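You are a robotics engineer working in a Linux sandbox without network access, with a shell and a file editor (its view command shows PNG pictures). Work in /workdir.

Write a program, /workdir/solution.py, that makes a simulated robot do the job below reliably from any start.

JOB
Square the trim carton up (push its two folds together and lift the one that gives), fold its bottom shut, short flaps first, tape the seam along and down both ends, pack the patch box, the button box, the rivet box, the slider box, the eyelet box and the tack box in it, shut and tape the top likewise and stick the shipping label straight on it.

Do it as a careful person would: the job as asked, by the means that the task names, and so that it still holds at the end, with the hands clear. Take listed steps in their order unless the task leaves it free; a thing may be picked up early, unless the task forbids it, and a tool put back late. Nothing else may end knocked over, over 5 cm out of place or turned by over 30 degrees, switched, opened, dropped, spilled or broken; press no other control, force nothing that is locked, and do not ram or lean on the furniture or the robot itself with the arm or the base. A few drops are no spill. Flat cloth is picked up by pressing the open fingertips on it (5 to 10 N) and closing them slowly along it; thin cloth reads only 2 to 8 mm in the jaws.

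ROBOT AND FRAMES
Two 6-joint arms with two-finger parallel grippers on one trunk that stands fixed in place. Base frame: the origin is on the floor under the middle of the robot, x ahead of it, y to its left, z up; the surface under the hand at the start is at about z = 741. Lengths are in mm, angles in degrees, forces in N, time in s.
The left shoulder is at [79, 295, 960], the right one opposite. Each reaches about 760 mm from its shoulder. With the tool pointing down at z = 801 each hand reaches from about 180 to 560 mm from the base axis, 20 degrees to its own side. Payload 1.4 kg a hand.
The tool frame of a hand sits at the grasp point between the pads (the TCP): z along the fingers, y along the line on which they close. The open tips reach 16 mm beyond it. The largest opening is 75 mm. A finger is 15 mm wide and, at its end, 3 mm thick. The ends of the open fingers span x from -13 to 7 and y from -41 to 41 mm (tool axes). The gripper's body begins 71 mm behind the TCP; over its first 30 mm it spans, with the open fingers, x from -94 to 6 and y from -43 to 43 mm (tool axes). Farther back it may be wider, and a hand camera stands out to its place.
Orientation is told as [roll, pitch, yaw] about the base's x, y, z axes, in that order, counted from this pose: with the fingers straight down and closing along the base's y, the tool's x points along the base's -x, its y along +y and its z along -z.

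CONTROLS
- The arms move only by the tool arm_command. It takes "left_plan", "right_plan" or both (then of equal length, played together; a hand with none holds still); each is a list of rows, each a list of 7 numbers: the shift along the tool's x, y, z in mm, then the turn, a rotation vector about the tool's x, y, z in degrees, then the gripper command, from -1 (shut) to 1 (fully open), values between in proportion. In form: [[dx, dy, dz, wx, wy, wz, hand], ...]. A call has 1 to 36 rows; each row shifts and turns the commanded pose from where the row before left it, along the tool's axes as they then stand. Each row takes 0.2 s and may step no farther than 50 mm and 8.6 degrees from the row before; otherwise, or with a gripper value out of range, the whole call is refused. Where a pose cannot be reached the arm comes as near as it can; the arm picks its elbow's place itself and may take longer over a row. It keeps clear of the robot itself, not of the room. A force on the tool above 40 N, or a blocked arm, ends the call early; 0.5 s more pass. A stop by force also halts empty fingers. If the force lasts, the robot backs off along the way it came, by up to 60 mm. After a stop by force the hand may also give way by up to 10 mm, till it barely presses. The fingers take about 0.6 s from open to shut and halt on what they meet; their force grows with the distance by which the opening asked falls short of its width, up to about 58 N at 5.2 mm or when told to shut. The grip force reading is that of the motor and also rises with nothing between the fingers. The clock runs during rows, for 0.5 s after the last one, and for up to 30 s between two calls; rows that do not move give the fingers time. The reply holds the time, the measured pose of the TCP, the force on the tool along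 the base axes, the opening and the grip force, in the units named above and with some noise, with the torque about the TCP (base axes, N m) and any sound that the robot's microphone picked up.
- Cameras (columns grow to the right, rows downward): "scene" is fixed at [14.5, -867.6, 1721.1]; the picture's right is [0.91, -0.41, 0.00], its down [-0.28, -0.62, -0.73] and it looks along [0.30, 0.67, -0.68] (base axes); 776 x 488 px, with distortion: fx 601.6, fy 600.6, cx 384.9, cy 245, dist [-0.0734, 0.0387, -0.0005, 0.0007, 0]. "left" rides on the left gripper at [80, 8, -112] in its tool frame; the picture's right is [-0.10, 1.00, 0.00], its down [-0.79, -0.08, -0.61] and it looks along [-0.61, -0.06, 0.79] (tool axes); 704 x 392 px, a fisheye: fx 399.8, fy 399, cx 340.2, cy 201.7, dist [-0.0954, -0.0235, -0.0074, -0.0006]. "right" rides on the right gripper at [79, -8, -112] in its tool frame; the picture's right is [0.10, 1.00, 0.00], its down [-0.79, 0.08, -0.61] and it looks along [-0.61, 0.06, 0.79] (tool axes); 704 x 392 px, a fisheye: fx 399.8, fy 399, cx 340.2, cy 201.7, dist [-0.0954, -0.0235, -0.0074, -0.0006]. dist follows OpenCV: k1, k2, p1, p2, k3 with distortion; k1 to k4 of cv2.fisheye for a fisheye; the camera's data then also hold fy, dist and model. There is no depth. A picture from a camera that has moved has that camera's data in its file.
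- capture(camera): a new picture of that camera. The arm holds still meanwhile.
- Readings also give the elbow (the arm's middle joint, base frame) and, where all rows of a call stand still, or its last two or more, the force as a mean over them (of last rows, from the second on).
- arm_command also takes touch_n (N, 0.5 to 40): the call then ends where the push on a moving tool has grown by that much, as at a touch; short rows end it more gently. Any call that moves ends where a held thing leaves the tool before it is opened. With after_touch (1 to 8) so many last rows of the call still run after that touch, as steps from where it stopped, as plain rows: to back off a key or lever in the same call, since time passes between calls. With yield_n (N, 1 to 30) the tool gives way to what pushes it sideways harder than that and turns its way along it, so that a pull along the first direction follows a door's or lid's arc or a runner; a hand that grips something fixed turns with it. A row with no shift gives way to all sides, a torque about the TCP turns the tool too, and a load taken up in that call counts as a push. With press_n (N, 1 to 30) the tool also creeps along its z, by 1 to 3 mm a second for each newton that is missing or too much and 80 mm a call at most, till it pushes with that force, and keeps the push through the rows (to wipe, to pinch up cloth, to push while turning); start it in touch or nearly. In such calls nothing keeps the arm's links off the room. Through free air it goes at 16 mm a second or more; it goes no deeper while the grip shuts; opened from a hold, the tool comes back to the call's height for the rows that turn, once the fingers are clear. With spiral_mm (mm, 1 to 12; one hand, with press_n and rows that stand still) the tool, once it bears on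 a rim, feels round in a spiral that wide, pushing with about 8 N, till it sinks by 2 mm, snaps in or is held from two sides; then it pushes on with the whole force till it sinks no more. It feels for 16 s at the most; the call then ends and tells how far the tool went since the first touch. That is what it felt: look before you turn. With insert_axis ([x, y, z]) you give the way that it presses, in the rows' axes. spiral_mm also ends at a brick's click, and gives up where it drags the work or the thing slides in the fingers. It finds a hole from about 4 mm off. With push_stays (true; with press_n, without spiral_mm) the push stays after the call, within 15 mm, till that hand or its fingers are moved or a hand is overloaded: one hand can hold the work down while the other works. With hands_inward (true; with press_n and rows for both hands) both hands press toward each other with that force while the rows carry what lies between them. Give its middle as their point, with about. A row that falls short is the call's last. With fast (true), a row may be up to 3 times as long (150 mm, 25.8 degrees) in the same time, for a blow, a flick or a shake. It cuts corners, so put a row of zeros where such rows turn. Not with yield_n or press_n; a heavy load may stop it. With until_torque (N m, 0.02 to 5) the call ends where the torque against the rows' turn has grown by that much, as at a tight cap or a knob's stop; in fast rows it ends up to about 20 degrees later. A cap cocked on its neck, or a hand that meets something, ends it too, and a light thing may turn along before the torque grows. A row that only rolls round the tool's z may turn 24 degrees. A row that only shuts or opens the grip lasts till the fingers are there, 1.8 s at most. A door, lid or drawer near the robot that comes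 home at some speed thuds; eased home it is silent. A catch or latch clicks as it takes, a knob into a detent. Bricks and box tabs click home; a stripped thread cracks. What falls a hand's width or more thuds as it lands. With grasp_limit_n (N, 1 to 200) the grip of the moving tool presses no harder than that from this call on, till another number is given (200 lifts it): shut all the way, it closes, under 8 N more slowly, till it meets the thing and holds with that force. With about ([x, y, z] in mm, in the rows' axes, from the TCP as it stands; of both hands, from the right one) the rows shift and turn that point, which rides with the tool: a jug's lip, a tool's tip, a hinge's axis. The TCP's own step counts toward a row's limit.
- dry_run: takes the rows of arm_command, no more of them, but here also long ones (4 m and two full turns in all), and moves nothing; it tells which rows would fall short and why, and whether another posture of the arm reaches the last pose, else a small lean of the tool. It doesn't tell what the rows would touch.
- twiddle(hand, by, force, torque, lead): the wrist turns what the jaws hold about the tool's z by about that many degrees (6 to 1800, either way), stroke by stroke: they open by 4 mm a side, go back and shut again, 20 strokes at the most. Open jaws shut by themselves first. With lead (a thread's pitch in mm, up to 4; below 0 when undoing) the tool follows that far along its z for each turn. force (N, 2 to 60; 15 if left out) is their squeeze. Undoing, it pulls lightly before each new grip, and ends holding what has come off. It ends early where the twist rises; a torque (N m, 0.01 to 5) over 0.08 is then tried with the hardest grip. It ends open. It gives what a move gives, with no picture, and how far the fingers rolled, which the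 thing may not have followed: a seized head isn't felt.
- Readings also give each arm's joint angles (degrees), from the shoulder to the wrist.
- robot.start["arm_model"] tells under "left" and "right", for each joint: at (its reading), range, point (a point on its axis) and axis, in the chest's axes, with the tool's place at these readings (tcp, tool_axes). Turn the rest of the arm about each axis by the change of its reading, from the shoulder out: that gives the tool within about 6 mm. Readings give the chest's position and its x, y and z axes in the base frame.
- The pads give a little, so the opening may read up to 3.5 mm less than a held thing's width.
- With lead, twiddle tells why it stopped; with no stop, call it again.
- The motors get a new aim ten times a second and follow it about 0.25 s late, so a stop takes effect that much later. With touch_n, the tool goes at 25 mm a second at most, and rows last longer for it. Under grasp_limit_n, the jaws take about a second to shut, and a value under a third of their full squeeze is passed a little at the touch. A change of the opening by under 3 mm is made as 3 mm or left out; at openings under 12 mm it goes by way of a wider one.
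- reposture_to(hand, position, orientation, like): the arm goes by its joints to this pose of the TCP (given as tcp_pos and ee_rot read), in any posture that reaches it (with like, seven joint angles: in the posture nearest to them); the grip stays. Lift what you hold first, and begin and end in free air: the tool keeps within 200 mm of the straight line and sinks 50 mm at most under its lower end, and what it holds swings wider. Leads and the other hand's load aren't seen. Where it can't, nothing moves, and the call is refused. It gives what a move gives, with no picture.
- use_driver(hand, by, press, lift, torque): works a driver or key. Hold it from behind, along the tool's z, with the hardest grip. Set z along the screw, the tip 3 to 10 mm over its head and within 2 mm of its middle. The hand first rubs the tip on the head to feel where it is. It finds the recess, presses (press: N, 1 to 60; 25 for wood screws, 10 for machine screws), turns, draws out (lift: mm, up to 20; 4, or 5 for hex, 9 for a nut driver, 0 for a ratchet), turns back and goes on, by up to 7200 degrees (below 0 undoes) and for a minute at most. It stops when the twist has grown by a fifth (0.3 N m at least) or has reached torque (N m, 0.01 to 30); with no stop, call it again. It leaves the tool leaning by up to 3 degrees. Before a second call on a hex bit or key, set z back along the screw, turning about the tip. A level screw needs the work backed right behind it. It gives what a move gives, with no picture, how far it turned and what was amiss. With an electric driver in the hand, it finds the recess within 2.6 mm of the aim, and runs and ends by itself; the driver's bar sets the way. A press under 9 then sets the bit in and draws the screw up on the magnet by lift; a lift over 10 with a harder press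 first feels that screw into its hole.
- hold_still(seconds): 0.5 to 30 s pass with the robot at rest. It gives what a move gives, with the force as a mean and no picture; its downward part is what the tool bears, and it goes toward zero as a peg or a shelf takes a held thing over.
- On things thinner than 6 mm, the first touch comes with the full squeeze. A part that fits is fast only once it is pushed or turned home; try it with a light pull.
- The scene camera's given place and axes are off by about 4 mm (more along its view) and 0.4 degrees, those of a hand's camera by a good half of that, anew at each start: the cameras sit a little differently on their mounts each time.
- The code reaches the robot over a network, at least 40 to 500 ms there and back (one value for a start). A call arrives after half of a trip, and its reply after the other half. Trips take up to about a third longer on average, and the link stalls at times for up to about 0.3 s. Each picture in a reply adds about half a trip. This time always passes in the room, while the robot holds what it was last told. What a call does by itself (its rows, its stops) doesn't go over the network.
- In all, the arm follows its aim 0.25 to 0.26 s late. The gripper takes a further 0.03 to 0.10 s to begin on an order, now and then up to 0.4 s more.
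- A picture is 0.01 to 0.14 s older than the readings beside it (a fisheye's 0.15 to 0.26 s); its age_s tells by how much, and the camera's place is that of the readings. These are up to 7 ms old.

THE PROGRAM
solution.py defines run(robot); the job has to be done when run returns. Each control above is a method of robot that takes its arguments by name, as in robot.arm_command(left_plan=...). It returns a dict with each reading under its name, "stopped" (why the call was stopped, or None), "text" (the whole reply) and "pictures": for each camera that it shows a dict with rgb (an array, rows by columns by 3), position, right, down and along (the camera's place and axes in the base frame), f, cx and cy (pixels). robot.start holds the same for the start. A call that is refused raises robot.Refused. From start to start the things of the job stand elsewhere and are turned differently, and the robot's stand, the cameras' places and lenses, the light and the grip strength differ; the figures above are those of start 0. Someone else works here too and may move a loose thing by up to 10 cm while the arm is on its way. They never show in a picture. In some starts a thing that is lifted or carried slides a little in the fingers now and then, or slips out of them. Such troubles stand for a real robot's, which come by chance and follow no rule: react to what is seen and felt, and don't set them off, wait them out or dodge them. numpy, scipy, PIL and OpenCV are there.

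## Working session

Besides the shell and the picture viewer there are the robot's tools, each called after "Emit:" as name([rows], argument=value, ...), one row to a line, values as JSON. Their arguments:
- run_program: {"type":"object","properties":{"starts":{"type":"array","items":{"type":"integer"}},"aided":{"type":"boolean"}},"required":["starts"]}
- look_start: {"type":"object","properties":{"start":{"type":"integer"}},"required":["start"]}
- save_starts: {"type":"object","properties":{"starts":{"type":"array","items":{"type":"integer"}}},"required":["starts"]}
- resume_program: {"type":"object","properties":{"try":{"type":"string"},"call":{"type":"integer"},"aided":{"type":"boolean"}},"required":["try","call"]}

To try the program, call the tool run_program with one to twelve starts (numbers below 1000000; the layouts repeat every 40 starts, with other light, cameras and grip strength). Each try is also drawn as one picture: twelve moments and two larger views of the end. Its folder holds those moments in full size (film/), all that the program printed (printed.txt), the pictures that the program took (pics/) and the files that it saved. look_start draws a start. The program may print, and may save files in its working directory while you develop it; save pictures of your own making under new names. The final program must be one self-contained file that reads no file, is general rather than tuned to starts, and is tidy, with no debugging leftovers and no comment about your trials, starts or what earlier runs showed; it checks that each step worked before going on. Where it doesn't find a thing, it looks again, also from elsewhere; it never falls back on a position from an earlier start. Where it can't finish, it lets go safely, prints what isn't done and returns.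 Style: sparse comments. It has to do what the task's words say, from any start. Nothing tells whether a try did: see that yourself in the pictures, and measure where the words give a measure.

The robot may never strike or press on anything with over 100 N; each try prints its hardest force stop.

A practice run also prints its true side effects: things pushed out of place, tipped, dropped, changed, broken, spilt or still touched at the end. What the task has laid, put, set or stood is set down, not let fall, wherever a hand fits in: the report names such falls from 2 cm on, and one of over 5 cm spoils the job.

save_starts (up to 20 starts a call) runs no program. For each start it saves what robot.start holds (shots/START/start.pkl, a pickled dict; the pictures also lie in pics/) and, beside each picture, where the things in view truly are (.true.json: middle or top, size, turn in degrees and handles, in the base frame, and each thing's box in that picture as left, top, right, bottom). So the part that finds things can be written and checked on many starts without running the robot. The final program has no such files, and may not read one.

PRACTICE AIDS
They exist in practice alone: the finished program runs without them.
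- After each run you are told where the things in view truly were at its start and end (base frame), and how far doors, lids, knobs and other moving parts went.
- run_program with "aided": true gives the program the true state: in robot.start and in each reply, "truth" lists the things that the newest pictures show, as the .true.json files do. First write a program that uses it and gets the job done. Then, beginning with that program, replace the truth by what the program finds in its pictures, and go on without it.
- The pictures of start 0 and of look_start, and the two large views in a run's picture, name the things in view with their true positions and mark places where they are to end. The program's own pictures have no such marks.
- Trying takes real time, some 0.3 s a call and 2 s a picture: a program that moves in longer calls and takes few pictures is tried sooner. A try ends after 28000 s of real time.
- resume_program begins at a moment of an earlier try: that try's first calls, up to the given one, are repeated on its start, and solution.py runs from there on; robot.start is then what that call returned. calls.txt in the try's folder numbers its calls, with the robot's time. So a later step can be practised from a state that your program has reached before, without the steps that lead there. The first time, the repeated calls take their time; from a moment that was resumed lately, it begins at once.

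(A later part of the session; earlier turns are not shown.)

```bash
cd /workdir && wc -l src/*.py && cat src/a_math.py src/b_arms.py
```

```text
   195 src/a_math.py
   325 src/b_arms.py
   108 src/b_shapes.py
    69 src/c_calib.py
   459 src/d_see.py
   195 src/e_grips.py
   379 src/f_job.py
   147 src/g_tape.py
   252 src/h_boxes.py
    82 src/i_label.py
    41 src/z_run.py
  2252 total
import itertools
import math
import re
from contextlib import contextmanager, suppress
from functools import partial

import cv2
import numpy as np
from scipy.optimize import least_squares
from scipy.spatial.distance import cdist
from scipy.spatial.transform import Rotation as Rot

R_DOWN = np.diag([-1.0, 1.0, -1.0])
EX, EY, EZ = np.eye(3)
SIDES = ("left", "right")
OTHER = {"left": "right", "right": "left"}
SIGN = {"left": 1, "right": -1}
TABLE = 741.0
OPEN, SHUT = 1.0, -1.0


class Failed(Exception):
    pass


def cos(deg):
    return math.cos(math.radians(deg))


def sin(deg):
    return math.sin(math.radians(deg))


def norm(v):
    return float(np.linalg.norm(v))


def V(*a):
    return np.array(a, float)


def unit(v):
    v = np.asarray(v, float)
    return v / np.linalg.norm(v)


def turn(axis, deg):
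    return Rot.from_rotvec(unit(axis) * math.radians(deg)).as_matrix()


def rz(deg):
    return turn(EZ, deg)


def rpy(r, p, y):
    return Rot.from_euler("xyz", [r, p, y], degrees=True).as_matrix() @ R_DOWN


def rotvec(R):
    return np.degrees(Rot.from_matrix(R).as_rotvec())


def from_rotvec(w):
    return Rot.from_rotvec(np.radians(w)).as_matrix()


def axes(z, x):
    """Tool orientation with fingers along z and the camera side toward x."""
    z = unit(z)
    x = unit(np.asarray(x, float) - z * np.dot(x, z))
    return np.column_stack([x, np.cross(z, x), z])


def wrap(a, period=360.0):
    return (a + period / 2) % period - period / 2


class Kin:
    """Forward and inverse kinematics of one arm, base frame."""
    J = [0, 1, 3, 4, 5, 6]

    def __init__(self, model, chest):
        self.at = np.array(model["at"])[self.J]
        self.lim = np.array(model["range"])[self.J]
        self.pt = np.array(model["point"])[self.J] + chest
        self.ax = np.array([unit(model["axis"][j]) for j in self.J])
        self.tcp = np.array(model["tcp"]) + chest
        self.R0 = Rot.from_matrix(np.array(model["tool_axes"]).T).as_matrix()
        self.K = [np.array([[0, -a[2], a[1]], [a[2], 0, -a[0]], [-a[1], a[0], 0]]) for a in self.ax]
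        self.base = np.zeros(3)
        self.sign = np.sign(self.pt[0, 1])

    def chain(self, q):
        R, t = np.eye(3), self.base
        pts, axs = [], []
        for i in range(6):
            pts.append(R @ self.pt[i] + t)
            axs.append(R @ self.ax[i])
            a = math.radians(q[i] - self.at[i])
            Ri = np.eye(3) + math.sin(a) * self.K[i] + (1 - math.cos(a)) * self.K[i] @ self.K[i]
            t = t + R @ (self.pt[i] - Ri @ self.pt[i])
            R = R @ Ri
        return R @ self.tcp + t, R @ self.R0, np.array(pts), np.array(axs)

    def jac(self, q):
        p, R, pts, axs = self.chain(q)
        return p, R, np.vstack([np.cross(axs, p - pts).T, axs.T])

    def rough(self, p, R):
        """The elbow-up joint angles in closed form, whatever the joints' limits; None if the pose is too far."""
        x, y, z = p + R @ V(-43.7, 0, -166.5) - self.base - V(*self.pt[0, :2], self.pt[1, 2])
        forward, sideways = V(x, y, 0) / math.hypot(x, y), V(-y, x, 0) / math.hypot(x, y)
        pitch = math.atan2(R[:, 2] @ forward, R[2, 2]) % (2 * math.pi)
        x, z = math.hypot(x, y) - 20 - 73.9 * math.sin(pitch), z - 73.9 * math.cos(pitch)
        bend = (x * x + z * z - 264.05 ** 2 - 252.2 ** 2) / (2 * 264.05 * 252.2)
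        if abs(bend) > 0.999:
            return None
        bend = math.acos(bend)
        shoulder = math.atan2(x, z) - math.atan2(252.2 * math.sin(bend), 264.05 + 252.2 * math.cos(bend))
        axis = EZ * math.sin(pitch) - forward * math.cos(pitch)
        q = np.degrees([-self.sign * math.atan2(forward[1], forward[0]), shoulder, bend, pitch - shoulder - bend,
                        math.acos(np.clip(-self.sign * R[:, 2] @ sideways, -1, 1)), self.sign * math.atan2(-R[:, 1] @ axis, -R[:, 0] @ axis)])
        return wrap(q + V(0, 0, 13.74, -13.74, 0, 0))

    def ik(self, p, R, q, n=40):
        q = np.array(q, float)
        W = V(1, 1, 1, 200, 200, 200)
        for _ in range(n):
            pc, Rc, J = self.jac(q)
            e = np.r_[p - pc, Rot.from_matrix(R @ Rc.T).as_rotvec()] * W
            if np.abs(e).max() < 0.05:
                break
            J = J * W[:, None]
            dq = np.degrees(np.linalg.solve(J.T @ J + 50 * np.eye(6), J.T @ e))
            q = np.clip(q + dq * min(1, 25 / np.abs(dq).max()), self.lim[:, 0], self.lim[:, 1])
        return q, float(np.linalg.norm(e))

    def sag(self, q):
        """How far the links and gears give under their own weight, in degrees a joint."""
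        p, R, pts, axs = self.chain(q)
        masses = ((1.3, (pts[1] + pts[2]) / 2), (1.0, (pts[2] + pts[3]) / 2), (0.45, (pts[3] + pts[4]) / 2), (0.35, pts[5]),
                  (0.7, p + R @ V(-35, 0, -90)))
        torque = np.zeros(6)
        for j, (mass, at) in enumerate(masses, 2):
            arm = at - pts[:j]
            torque[:j] += (axs[:j, 1] * arm[:, 0] - axs[:j, 0] * arm[:, 1]) * mass * 0.00981
        return V(0, 0.07, 0, 0.34, 0.55, 0) * torque + V(0, -0.08, 0.13, 0.13, 0.1, 0) * np.tanh(torque / 0.05)

    def margin(self, q):
        return float(np.minimum(q - self.lim[:, 0], self.lim[:, 1] - q).min())


class Cam:
    """One picture with its camera model; R's columns are right, down, along."""

    def __init__(self, pic):
        self.rgb = np.asarray(pic["rgb"])
        self.p = np.array(pic["position"], float)
        self.R = Rot.from_matrix(np.column_stack([pic["right"], pic["down"], pic["along"]])).as_matrix()
        self.f = V(pic["f"], pic.get("fy", pic["f"]))
        self.c = V(pic["cx"], pic["cy"])
        self.k = np.array(pic["dist"], float)
        self.fish = pic["model"] == "fisheye"
        self.h, self.w = self.rgb.shape[:2]

    def local(self, X):
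        k = self.k
        if self.fish:
            r = np.hypot(X[..., 0], X[..., 1]) + 1e-9
            t = np.arctan2(r, X[..., 2])
            t2 = np.minimum(t, 1.25) ** 2
            d = t * (1 + t2 * (k[0] + t2 * (k[1] + t2 * (k[2] + t2 * k[3]))))
            return X[..., :2] * (d / r)[..., None] * self.f + self.c
        z = np.maximum(X[..., 2], 1.0)
        x, y = X[..., 0] / z, X[..., 1] / z
        r2 = np.minimum(x * x + y * y, 1.5)
        s = 1 + r2 * (k[0] + r2 * (k[1] + r2 * k[4]))
        u = x * s + 2 * k[2] * x * y + k[3] * (r2 + 2 * x * x)
        v = y * s + k[2] * (r2 + 2 * y * y) + 2 * k[3] * x * y
        return np.stack([u, v], -1) * self.f + self.c

    def project(self, P):
        return self.local((np.asarray(P, float) - self.p) @ self.R)

    def rays(self, uv):
        uv = np.asarray(uv, float)
        K = np.array([[self.f[0], 0, self.c[0]], [0, self.f[1], self.c[1]], [0, 0, 1]])
        fn = cv2.fisheye.undistortPoints if self.fish else cv2.undistortPoints
        xy = fn(uv.reshape(-1, 1, 2), K, self.k).reshape(uv.shape)
        d = np.concatenate([xy, np.ones(xy.shape[:-1] + (1,))], -1) @ self.R.T
        return d / np.linalg.norm(d, axis=-1, keepdims=True)

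    def sample(self, P, img=None):
        uv = self.project(P).astype(np.float32)
        return cv2.remap(self.rgb if img is None else img, uv[..., 0], uv[..., 1], cv2.INTER_LINEAR)


# ---------------------------------------------------------------- arms

STIFFNESS = V(80, 80, 80, 10, 10, 10) * 1000
FRICTION = V(0.6, 1.0, 1.0, 0.25, 0.15, 0.15) * 1000
SLACK = V(0.25, 0.62, 0.2, 0.2, 0.25, 0.25)
PLAY = V(-0.45, -0.05, -0.03, -0.06, -0.03, -0.14)
PARK = V(-60, 10, 85, 60, 90, 0)
TIP = V(-3, 0, 16)


def block(centre, half, R=np.eye(3)):
    return np.asarray(centre, float), R, np.asarray(half, float)


def back(pose, by, *grip):
    return (pose[0] - pose[1][:, 2] * by, pose[1], *grip)


def raised(pose, by):
    return (pose[0] + EZ * by, *pose[1:])


def opening(width):
    return min(OPEN, width / 37.5 - 1)


def hand_spheres(width):
    """Rows of x, y, z and radius that cover the hand, in its tool frame."""
    S = []
    for z in (13, -3, -20, -38, -57):
        thick = 1.5 + (16 - z) * 0.155
        for x in np.linspace(6 - thick * 1.3, -10 - (16 - z) * 0.93, 2 + (16 - z) // 22):
            S += [(x, s * (width / 2 + thick), z, thick) for s in (1, -1)]
    S += [(x, y, -86, 16) for x in np.linspace(-80, -8, 4) for y in (-29, 0, 29)]
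    S += [(-44, 0, z, 42) for z in (-130, -165)]
    S += [(25, 0, -110, 12), (50, 0, -115, 12), (87, 0, -121, 34)]
    return np.array(S, float)


class Arms:
    """Moves the arms in true coordinates; a pose is (position, rotation[, grip])."""

    def __init__(self, robot):
        self.robot = robot
        self.last = robot.start
        chest = np.array(robot.start["chest position"])
        self.nominal, self.kin = ({s: Kin(robot.start["arm_model"][s], chest) for s in SIDES} for _ in range(2))
        self.sent = {s: self.reading(s) for s in SIDES}
        self.grip = {s: opening(self.width(s)) for s in SIDES}
        self.slack = {s: np.zeros(6) for s in SIDES}
        self.holds, self.load, self.weight, self.gain = {}, {}, {}, {}
        for s in SIDES:
            self.release(s)
        self.room = {"table": [block((700, 0, TABLE - 100), (560, 1500, 100))],
                     "fixed": [block((42, 0, 765), (131, 430, 108)), block((960, 0, 1000), (100, 900, 300)), block((-48, 0, 1200), (45, 45, 400))]}
        self.correct({s: np.zeros(15) for s in SIDES})

    @contextmanager
    def supposing(self, grip, *without):
        """For planning: the fingers stand at grip, and some things don't count as obstacles."""
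        room, grips = self.room, self.grip
        self.room, self.grip = {name: group for name, group in room.items() if name not in without}, dict.fromkeys(SIDES, grip)
        try:
            yield
        finally:
            self.room, self.grip = room, grips

    def correct(self, errors):
        self.error = errors
        for s, e in errors.items():
            self.kin[s].base, self.kin[s].lim = e[6:9], self.nominal[s].lim + e[:6, None] + V(2, -2)
        self.cmd = {s: self.kin[s].chain(self.aim(s))[:2] for s in SIDES}

    def reading(self, s):
        return np.array(self.last[s + "_tcp_pos"], float), rpy(*self.last[s + "_ee_rot"])

    def width(self, s):
        return self.last[s + "_grip_width"]

    def motors(self, s, pose):
        return self.nominal[s].ik(*pose, np.array(self.last[s + "_joint angles"])[Kin.J])[0]

    def droop(self, s, q):
        """How far the motors give under what the hand carries."""
        weight, point = self.weight[s]
        return np.degrees(-weight * self.lever(s, q, point)[2] / STIFFNESS) if weight else 0.0

    def true(self, s, motors):
        q = motors + self.error[s][:6]
        return q + self.kin[s].sag(q)

    def aim(self, s):
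        q = self.true(s, self.motors(s, self.sent[s]))
        return q + self.droop(s, q)

    def q(self, s):
        motors = self.motors(s, self.reading(s))
        return self.true(s, motors) + PLAY * (self.motors(s, self.sent[s]) - motors)

    def pose(self, s):
        return self.kin[s].chain(self.q(s))[:2]

    def point(self, s, point):
        p, R = self.pose(s)
        return p + R @ point

    def solve(self, s, p, R):
        """Joint angles for a pose, or None."""
        q = self.kin[s].rough(p, R)
        if q is None or self.kin[s].margin(q) < -0.5:
            return None
        q, miss = self.kin[s].ik(p, R, q)
        return q if miss < 0.5 else None

    def first_in_reach(self, s, *poses):
        return next((pose for pose in poses if self.solve(s, *pose) is not None), poses[-1])

    def ease(self, s, poses, floor=-99):
        """The least room, in the joints and around the arm, along a row of poses; gives up at floor."""
        qs = [self.kin[s].rough(*pose[:2]) for pose in poses]
        least = min(-99 if q is None else min(self.kin[s].margin(q), q[2] - 22) for q in qs)
        for q in qs:
            if least > floor:
                least = min(least, 2 * self.clearance({OTHER[s]: PARK, s: q}, [s]))
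        return least

    def easiest(self, s, options, enough=99):
        """Of (choice, poses) pairs, the room and the choice of the first with enough room, else of the one with most."""
        best = -99, None
        for choice, poses in options:
            room = self.ease(s, poses, best[0]) if best[0] < enough else -99
            if room > best[0]:
                best = room, choice
        return best

    def lever(self, s, q, point):
        _, R, J = self.kin[s].jac(q)
        return J[:3] + np.cross(J[3:].T, R @ point).T

    def force(self, s, point):
        """The force that the hand exerts at a point of the tool, from how far the joints lag."""
        q = self.true(s, self.motors(s, self.reading(s)))
        torque = STIFFNESS * np.radians(self.aim(s) - q)
        return np.linalg.lstsq(self.lever(s, q, point).T / FRICTION[:, None], torque / FRICTION, rcond=None)[0]

    def bend(self, s, pose, force, point):
        """The command that brings the soft arm to a pose while it exerts a force there."""
        q = self.solve(s, pose[0], pose[1])
        if q is None:
            raise Failed("a pose is out of reach")
        kin = self.kin[s]
        q = np.clip(q + np.degrees(self.lever(s, q, point).T @ force / STIFFNESS), kin.lim[:, 0] + 1, kin.lim[:, 1] - 1)
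        return (*kin.chain(q)[:2], *pose[2:])

    def play(self, paths, **options):
        """Sends one row for each pose."""
        orders = {s: [] for s in paths}
        for s, path in paths.items():
            q = self.aim(s)
            for p, R, _ in path:
                before, (q, miss) = q, self.kin[s].ik(p, R, q)
                if miss > 1.5:
                    raise Failed("a pose is out of reach")
                self.slack[s] = np.clip(self.slack[s] + q - before, -SLACK, SLACK)
                orders[s].append(self.nominal[s].chain(q - self.error[s][:6] - self.kin[s].sag(q) - self.droop(s, q))[:2])
        first = 0
        while first < max(map(len, paths.values())):
            plans = {s + "_plan": [] for s in paths}
            for s, path in paths.items():
                for (p, R), (*pose, grip) in zip(orders[s][first:first + 36], path[first:first + 36]):
                    p0, R0 = self.sent[s]
                    row = np.r_[R0.T @ (p - p0), rotvec(R0.T @ R)]
                    row *= min(1, 49.5 / (norm(row[:3]) + 1e-9), 8.5 / (norm(row[3:]) + 1e-9)) * (norm(row) > 0.2)
                    plans[s + "_plan"].append([*row.tolist(), float(np.clip(grip, SHUT, OPEN))])
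                    self.sent[s] = p0 + R0 @ row[:3], R0 @ from_rotvec(row[3:])
                    self.cmd[s], self.grip[s] = tuple(pose), grip
            self.last = self.robot.arm_command(**plans, **options)
            stopped = self.last["stopped"] or ("held back" if "would meet" in self.last["text"] else "")
            if stopped:
                self.sent.update({s: self.reading(s) for s in SIDES if s in paths or s in stopped})
                self.correct(self.error)
            slipped = re.search(r"row (\d+) \((\w+) hand\): the held thing left", stopped)
            for s, width in self.holds.items():
                if width is not None and (self.width(s) < width - 7 or slipped and slipped[2] == s):
                    self.release(s)
                    raise Failed("a held thing slipped out of the fingers")
            if stopped and not slipped:
                raise Failed("an arm was stopped")
            first += max(int(slipped[1]) - 1, 0) if slipped else 36

    def release(self, s):
        self.holds[s], self.load[s], self.weight[s] = None, np.zeros((0, 4)), (0.0, np.zeros(3))

    def go(self, step=30, rows=1, **options):
        """Straight lines through the poses given under left and right, in step with each other."""
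        ways = {s: options.pop(s) for s in SIDES if s in options}
        ways = {s: w if isinstance(w, list) else [w] for s, w in ways.items()}
        at = {s: (*self.cmd[s], self.grip[s]) for s in ways}
        paths = {s: [] for s in ways}
        for k in range(max(map(len, ways.values()))):
            to = {s: (*w[min(k, len(w) - 1)], at[s][2])[:3] for s, w in ways.items()}
            spin = {s: rotvec(at[s][1].T @ to[s][1]) for s in ways}
            n = max([rows] + [math.ceil(max(norm(to[s][0] - at[s][0]) / step, norm(spin[s]) / min(8, step / 2))) for s in ways])
            for s in ways:
                paths[s] += [(at[s][0] + (to[s][0] - at[s][0]) * i / n, at[s][1] @ from_rotvec(spin[s] * i / n), to[s][2])
                             for i in range(1, n + 1)]
            at = to
        self.play(paths, **options)

    def reach(self, s, pose, tries=1, step=15, tolerance=1.5):
        """Goes straight to a pose, making up for each joint's lag and friction; returns by how much it was missed."""
        goal = self.solve(s, pose[0], pose[1])
        if goal is None:
            raise Failed("a pose is out of reach")
        for _ in range(tries):
            way = goal - self.q(s)
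            lead = (SLACK * np.clip(way / 0.3, -1, 1) - self.slack[s]) * (way * self.slack[s] < 0.5 * SLACK * np.abs(way)) * (np.abs(way) > 0.12)
            order = goal + np.clip(self.aim(s) - self.q(s) + 0.8 * lead, -3, 3)
            self.go(step=step, rows=2, **{s: (*self.kin[s].chain(order)[:2], *pose[2:])})
            miss = self.pose(s)[0] - pose[0]
            if norm(miss) < tolerance:
                break
        return miss

    def jaws(self, s, grip, **options):
        self.go(rows=3, **{s: (*self.cmd[s], grip)}, **options)
        return self.width(s)

    def spheres(self, s, q):
        p, R, joints, axs = self.kin[s].chain(q)
        hand = np.vstack([hand_spheres(37.5 * (self.grip[s] + 1)), self.load[s]])
        links = np.vstack([joints[4] + axs[4] * 22, (joints[3] + joints[4]) / 2, np.linspace(joints[3], joints[2], 7),
                           np.linspace(joints[2], joints[1], 5)[1:], [joints[0] + EZ * z for z in (-10, -70)]])
        return np.vstack([hand[:, :3] @ R.T + p, links]), np.r_[hand[:, 3], np.full(len(links), 38)]

    def clearance(self, qs, moving):
        boxes = [b for group in self.room.values() for b in group]
        centre, turned, half = (np.array(a) for a in zip(*boxes))
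        body = {s: self.spheres(s, q) for s, q in qs.items()}
        (P, r), (Q, t) = body["left"], body["right"]
        least = (cdist(P, Q) - r[:, None] - t).min() - 20
        for s in moving:
            P, r = body[s]
            outside = np.abs(np.einsum("bpi,bij->bpj", P[:-2] - centre[:, None], turned)) - half[:, None]
            least = min(least, (np.linalg.norm(np.maximum(outside, 0), axis=2) - r[:-2]).min(),
                        (cdist(P[:-13], P[-6:]) - r[:-13, None] - r[-6:]).min())
        return least

    def route(self, goals, margin, tries):
        """A smooth curve in joint space that keeps clear of the room and the other arm."""
        now = {s: self.aim(s) for s in SIDES}
        ends = [self.clearance(now, goals), self.clearance({**now, **goals}, goals)]
        if ends[1] < 0:
            return None
        rng = np.random.default_rng(0)
        for attempt in range(tries):
            spread = V(22, 14, 22, 35, 35, 30) * min(1.5, attempt / 30)
            knots = {s: np.array([now[s], *np.clip([now[s] + (q - now[s]) * f + rng.normal(size=6) * spread for f in (1 / 3, 2 / 3)],
                                                  self.kin[s].lim[:, 0] + 4, self.kin[s].lim[:, 1] - 4), q]) for s, q in goals.items()}

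            def curve(t, knots=knots):
                return {s: V((1 - t) ** 3, 3 * t * (1 - t) ** 2, 3 * t * t * (1 - t), t ** 3) @ k for s, k in knots.items()}

            if all(self.clearance({**now, **curve(t)}, goals) >= min(margin, ends[0] - 3 + 100 * t, ends[1] - 3 + 100 * (1 - t))
                   for t in (np.arange(1, 37) * 17 % 37) / 37):
                return curve
        return None

    def travel(self, speed=1.0, margin=28, grip=None, still=0, **targets):
        """Moves through free air to poses or joint angles; a new grip is taken on the way."""
        goals = {s: t if isinstance(t, np.ndarray) else self.solve(s, t[0], t[1]) for s, t in targets.items()}
        if any(q is None for q in goals.values()):
            raise Failed("a pose is out of reach")
        grips = {s: self.grip[s] if grip is None else grip[s] if isinstance(grip, dict) else grip for s in goals}
        self.grip.update({s: max(self.grip[s], g) for s, g in grips.items()})
        curve = self.route(goals, margin, 150 if len(goals) > 1 else 500)
        if curve is None and len(goals) > 1:
            for s, q in goals.items():
                self.travel(speed, margin, grips[s], still, **{s: q})
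            return
        if curve is None:
            self.go(rows=3, **{s: (*self.cmd[s], grips[s]) for s in goals})
            curve = self.route(goals, margin / 2, 500)
        if curve is None:
            raise Failed("no free way for the arm")
        fine = np.linspace(0, 1, 41)
        poses = [[self.kin[s].chain(q)[:2] for s, q in curve(t).items()] for t in fine]
        length = np.cumsum([0] + [1e-6 + max(max(norm(b[0] - a[0]) / 44, norm(rotvec(a[1].T @ b[1])) / 7.5) for a, b in zip(*pair))
                                  for pair in zip(poses, poses[1:])])
        pace = np.ones(math.ceil(length[-1] / speed) + 1)
        pace[[0, -1]] = 0.5
        times = np.r_[np.interp(np.cumsum(pace) / pace.sum() * length[-1], length, fine), np.ones(still)]
        self.play({s: [(*self.kin[s].chain(curve(t)[s])[:2], grips[s]) for t in times] for s in goals})
        # The summed-up rows drift from the robot's own aim; free air shows by how much.
        for s in goals:
            if not self.weight[s][0]:
                summed = self.motors(s, self.sent[s])
                drift = self.motors(s, self.reading(s)) + self.slack[s] - summed
                note("WARN drift %s %s" % (s, drift) if np.abs(drift).max() > 1.5 else "")
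                self.sent[s] = self.nominal[s].chain(summed + drift * (1 if np.abs(drift).max() > 2 else 0.2))[:2]
        self.correct(self.error)

    def picture(self, camera):
        reply = self.robot.capture(camera=camera)
        self.last = {**self.last, **reply}
        cam = Cam(reply["pictures"][camera])
        if camera in SIDES:
            p, R = self.reading(camera)
            cam.side, cam.joints, cam.gain = camera, self.q(camera) - self.error[camera][:6], self.gain.get(camera)
            cam.mount = R.T @ (cam.p - p), R.T @ cam.R
            cam.p, cam.R = camera_pose(self.nominal[camera], cam, self.error[camera])
        cam.robot = np.vstack([np.column_stack(self.spheres(s, self.q(s))) for s in SIDES if s != camera])
        return cam

    def gaze(self, s, eye, at, spin=0):
        """Joint angles that put a hand camera at eye, with the point at above the fingertips in its picture."""
        R = turn(at - eye, spin) @ axes(at - eye, EZ * (at - eye)[2]) @ turn(EY, 22)
        return self.solve(s, eye - R @ V(80, 8 * SIGN[s], -112), R)


def camera_pose(kin, cam, error):
    p, R = kin.chain(cam.joints + error[:6])[:2]
    return p + error[6:9] + R @ (cam.mount[0] + error[9:12]), R @ from_rotvec(error[12:]) @ cam.mount[1]
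```

```bash
cd /workdir && cat src/b_shapes.py src/z_run.py
```

```text
# ---------------------------------------------------------------- the things' shapes

LONG, SHORT, BOARD = 121.5, 86.5, 1.75
HINGE, FLAP = (50.5, 47.0, 50.5, 47.0), (85.0, 87.5, 85.0, 87.5)
BOXES = {"patch box": V(68, 50, 36), "button box": V(65, 45, 34), "rivet box": V(60, 42, 30),
         "slider box": V(60, 42, 30), "eyelet box": V(55, 40, 28), "tack box": V(55, 40, 28)}
LABEL, FEEDER_TOP = V(76, 44), 815.0
GUN_HEIGHT, ROLLER, HUB = 769.0, V(173, -36, 0), V(61, 26.5, 26)


def upright(yaw):
    """A carton's axes with the worked end on top; at yaw 0 the seam runs along y."""
    return rz(yaw) @ np.column_stack([EY, -EX, EZ])


def lying(yaw):
    """A carton's axes with the worked end toward the robot."""
    return rz(yaw) @ np.column_stack([EY, -EZ, -EX])


def heading(v):
    return math.degrees(math.atan2(v[1], v[0]))


class Carton:
    """R's columns run along the seam, across it and toward the end being worked on.

    Walls 0 to 3 face -R[:, 1], R[:, 0], R[:, 1] and -R[:, 0]; flaps 0 to 3 are theirs at that end, 4 to 7 at the other.
    """

    def __init__(self, centre, R, shear=90.0, flaps=(0,) * 8):
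        self.centre, self.R, self.shear, self.flaps = np.array(centre, float), R, shear, np.array(flaps, float)
        self.seam, self.across, self.end = R.T
        self.yaw = heading(rz(-90) @ self.seam)

    def panels(self):
        """Centre, axes and half sizes of the four walls and eight flaps."""
        slant = self.seam * cos(self.shear) + self.across * sin(self.shear)
        walls, flaps = [], [None] * 8
        for i, (out, run, half) in enumerate(((-SHORT * slant, self.seam, LONG), (LONG * self.seam, slant, SHORT),
                                              (SHORT * slant, -self.seam, LONG), (-LONG * self.seam, -slant, SHORT))):
            inward = np.cross(self.end, run)
            walls.append(block(self.centre + out, (half, HINGE[i], BOARD), np.column_stack([run, self.end, inward])))
            for k, way in ((i, self.end), (i + 4, -self.end)):
                up = way * cos(self.flaps[k]) + inward * sin(self.flaps[k])
                flaps[k] = block(self.centre + out + way * HINGE[i] + up * FLAP[i] / 2, (half - 3, FLAP[i] / 2, BOARD),
                                 np.column_stack([run, up, np.cross(run, up)]))
        return walls + flaps

    def rested(self, place, R, lift=0.0):
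        """The same carton, set on the table elsewhere."""
        moved = Carton(V(*place[:2], 0), R, self.shear, self.flaps)
        moved.centre[2] = TABLE + 1 + lift - min(c[2] - np.abs(T[2]) @ half for c, T, half in moved.panels())
        return moved

    def other_end(self):
        return Carton(self.centre, self.R @ np.diag([1, -1, -1]), 180 - self.shear, self.flaps[[6, 5, 4, 7, 2, 1, 0, 3]])

    def hinge(self, i):
        """The middle of a flap's crease on the standing carton, and the way out of its wall."""
        centre, R, _ = self.panels()[i]
        return centre + EZ * HINGE[i], -R[:, 2]

    def near(self, place, R, within, askew):
        return norm(self.centre[:2] - place) < within and norm(rotvec(R @ self.R.T)) < askew

    def body(self):
        return block(self.centre, (LONG, SHORT, HINGE[0]), self.R)

    def top(self):
        return self.centre + EZ * (HINGE[0] + BOARD)


def box_at(box, spot, yaw):
    return block(V(*spot, TABLE + box[2][2]), box[2], rz(yaw))


def on_table(box):
    return box_at(box, box[0][:2], heading(box[1][:, 0]))


def gun_blocks(origin, R):
    """The gun's origin lies 65 mm ahead of the middle of its handle; R's columns run ahead, toward the roll and up."""
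    return [block(origin + R @ V(*at), half, R) for at, half in
            (((-62, 0, 0), (63, 12, 16)), ((61, 28, 0), (56, 56, 29)), ((140, -15, 0), (43, 32, 29)))]


def feeder_blocks(label):
    """The feeder, and some room around the label; its R has the first column along its short side, pointing off the feeder."""
    centre, R = label
    return [block(V(*centre[:2], TABLE + 36) - R[:, 0] * 61, (55, 57, 37), R), block(V(*centre[:2], FEEDER_TOP - 4), (28, 44, 10), R)]


def footprint(blocks):
    """The corners, the middles of the sides and the centres of level blocks, halfway up."""
    return np.array([centre + R @ (half * V(i, j, 0)) for centre, R, half in blocks for i in (1, 0, -1) for j in (1, 0, -1)]).reshape(-1, 3)


def distance(points, blocks):
    return min((np.linalg.norm(np.maximum(np.abs((np.asarray(points) - centre) @ R) - half, 0), axis=1).min(initial=999)
                for centre, R, half in blocks), default=999)


def apart(these, those):
    """The gap between two groups of level blocks."""
    return min(distance(footprint(these), those), distance(footprint(those), these))


def steps(job):
    def shut(end):
        return [("fold the short %s flaps" % end, job.fold_short_flaps), ("fold the long %s flaps" % end, job.fold_long_flaps),
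                ("tape the %s" % end, job.tape)]

    return [("look the table over", job.survey), ("make room for the carton", job.make_room), ("square the carton up", job.square_up),
            ("stand it bottom up", job.stand_on_its_top), ("get the tape gun ready", job.ready_gun), *shut("bottom"),
            ("turn the carton over", job.turn_over), *(("pack the %s" % name, partial(job.pack, name)) for name in BOXES), *shut("top"),
            ("put the tape gun back", job.return_gun), ("lay the label on", job.lay_label), ("press the label down", job.press_label)]


def carry_out(job, step, tries=7):
    """Returns what went wrong last, if the step did not work in the end."""
    trouble = None
    for _ in range(tries):
        try:
            if trouble:
                job.recover()
            step()
            return None
        except Exception as error:
            trouble = str(error)
            note("TROUBLE", error=error)
    return trouble


def run(robot):
    job = Job(robot)
    todo = steps(job)
    for k, (what, step) in enumerate(todo):
        trouble = carry_out(job, step)
        if trouble:
            with suppress(Failed, robot.Refused):
                job.let_go()
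                job.arms.travel(left=WATCH[0], right=WATCH[0], grip=OPEN)
            print("Could not %s: %s." % (what, trouble))
            print("Not done: %s." % ", ".join(what for what, _ in todo[k:]))
            return
    print("The carton is packed, taped and labelled.")
```

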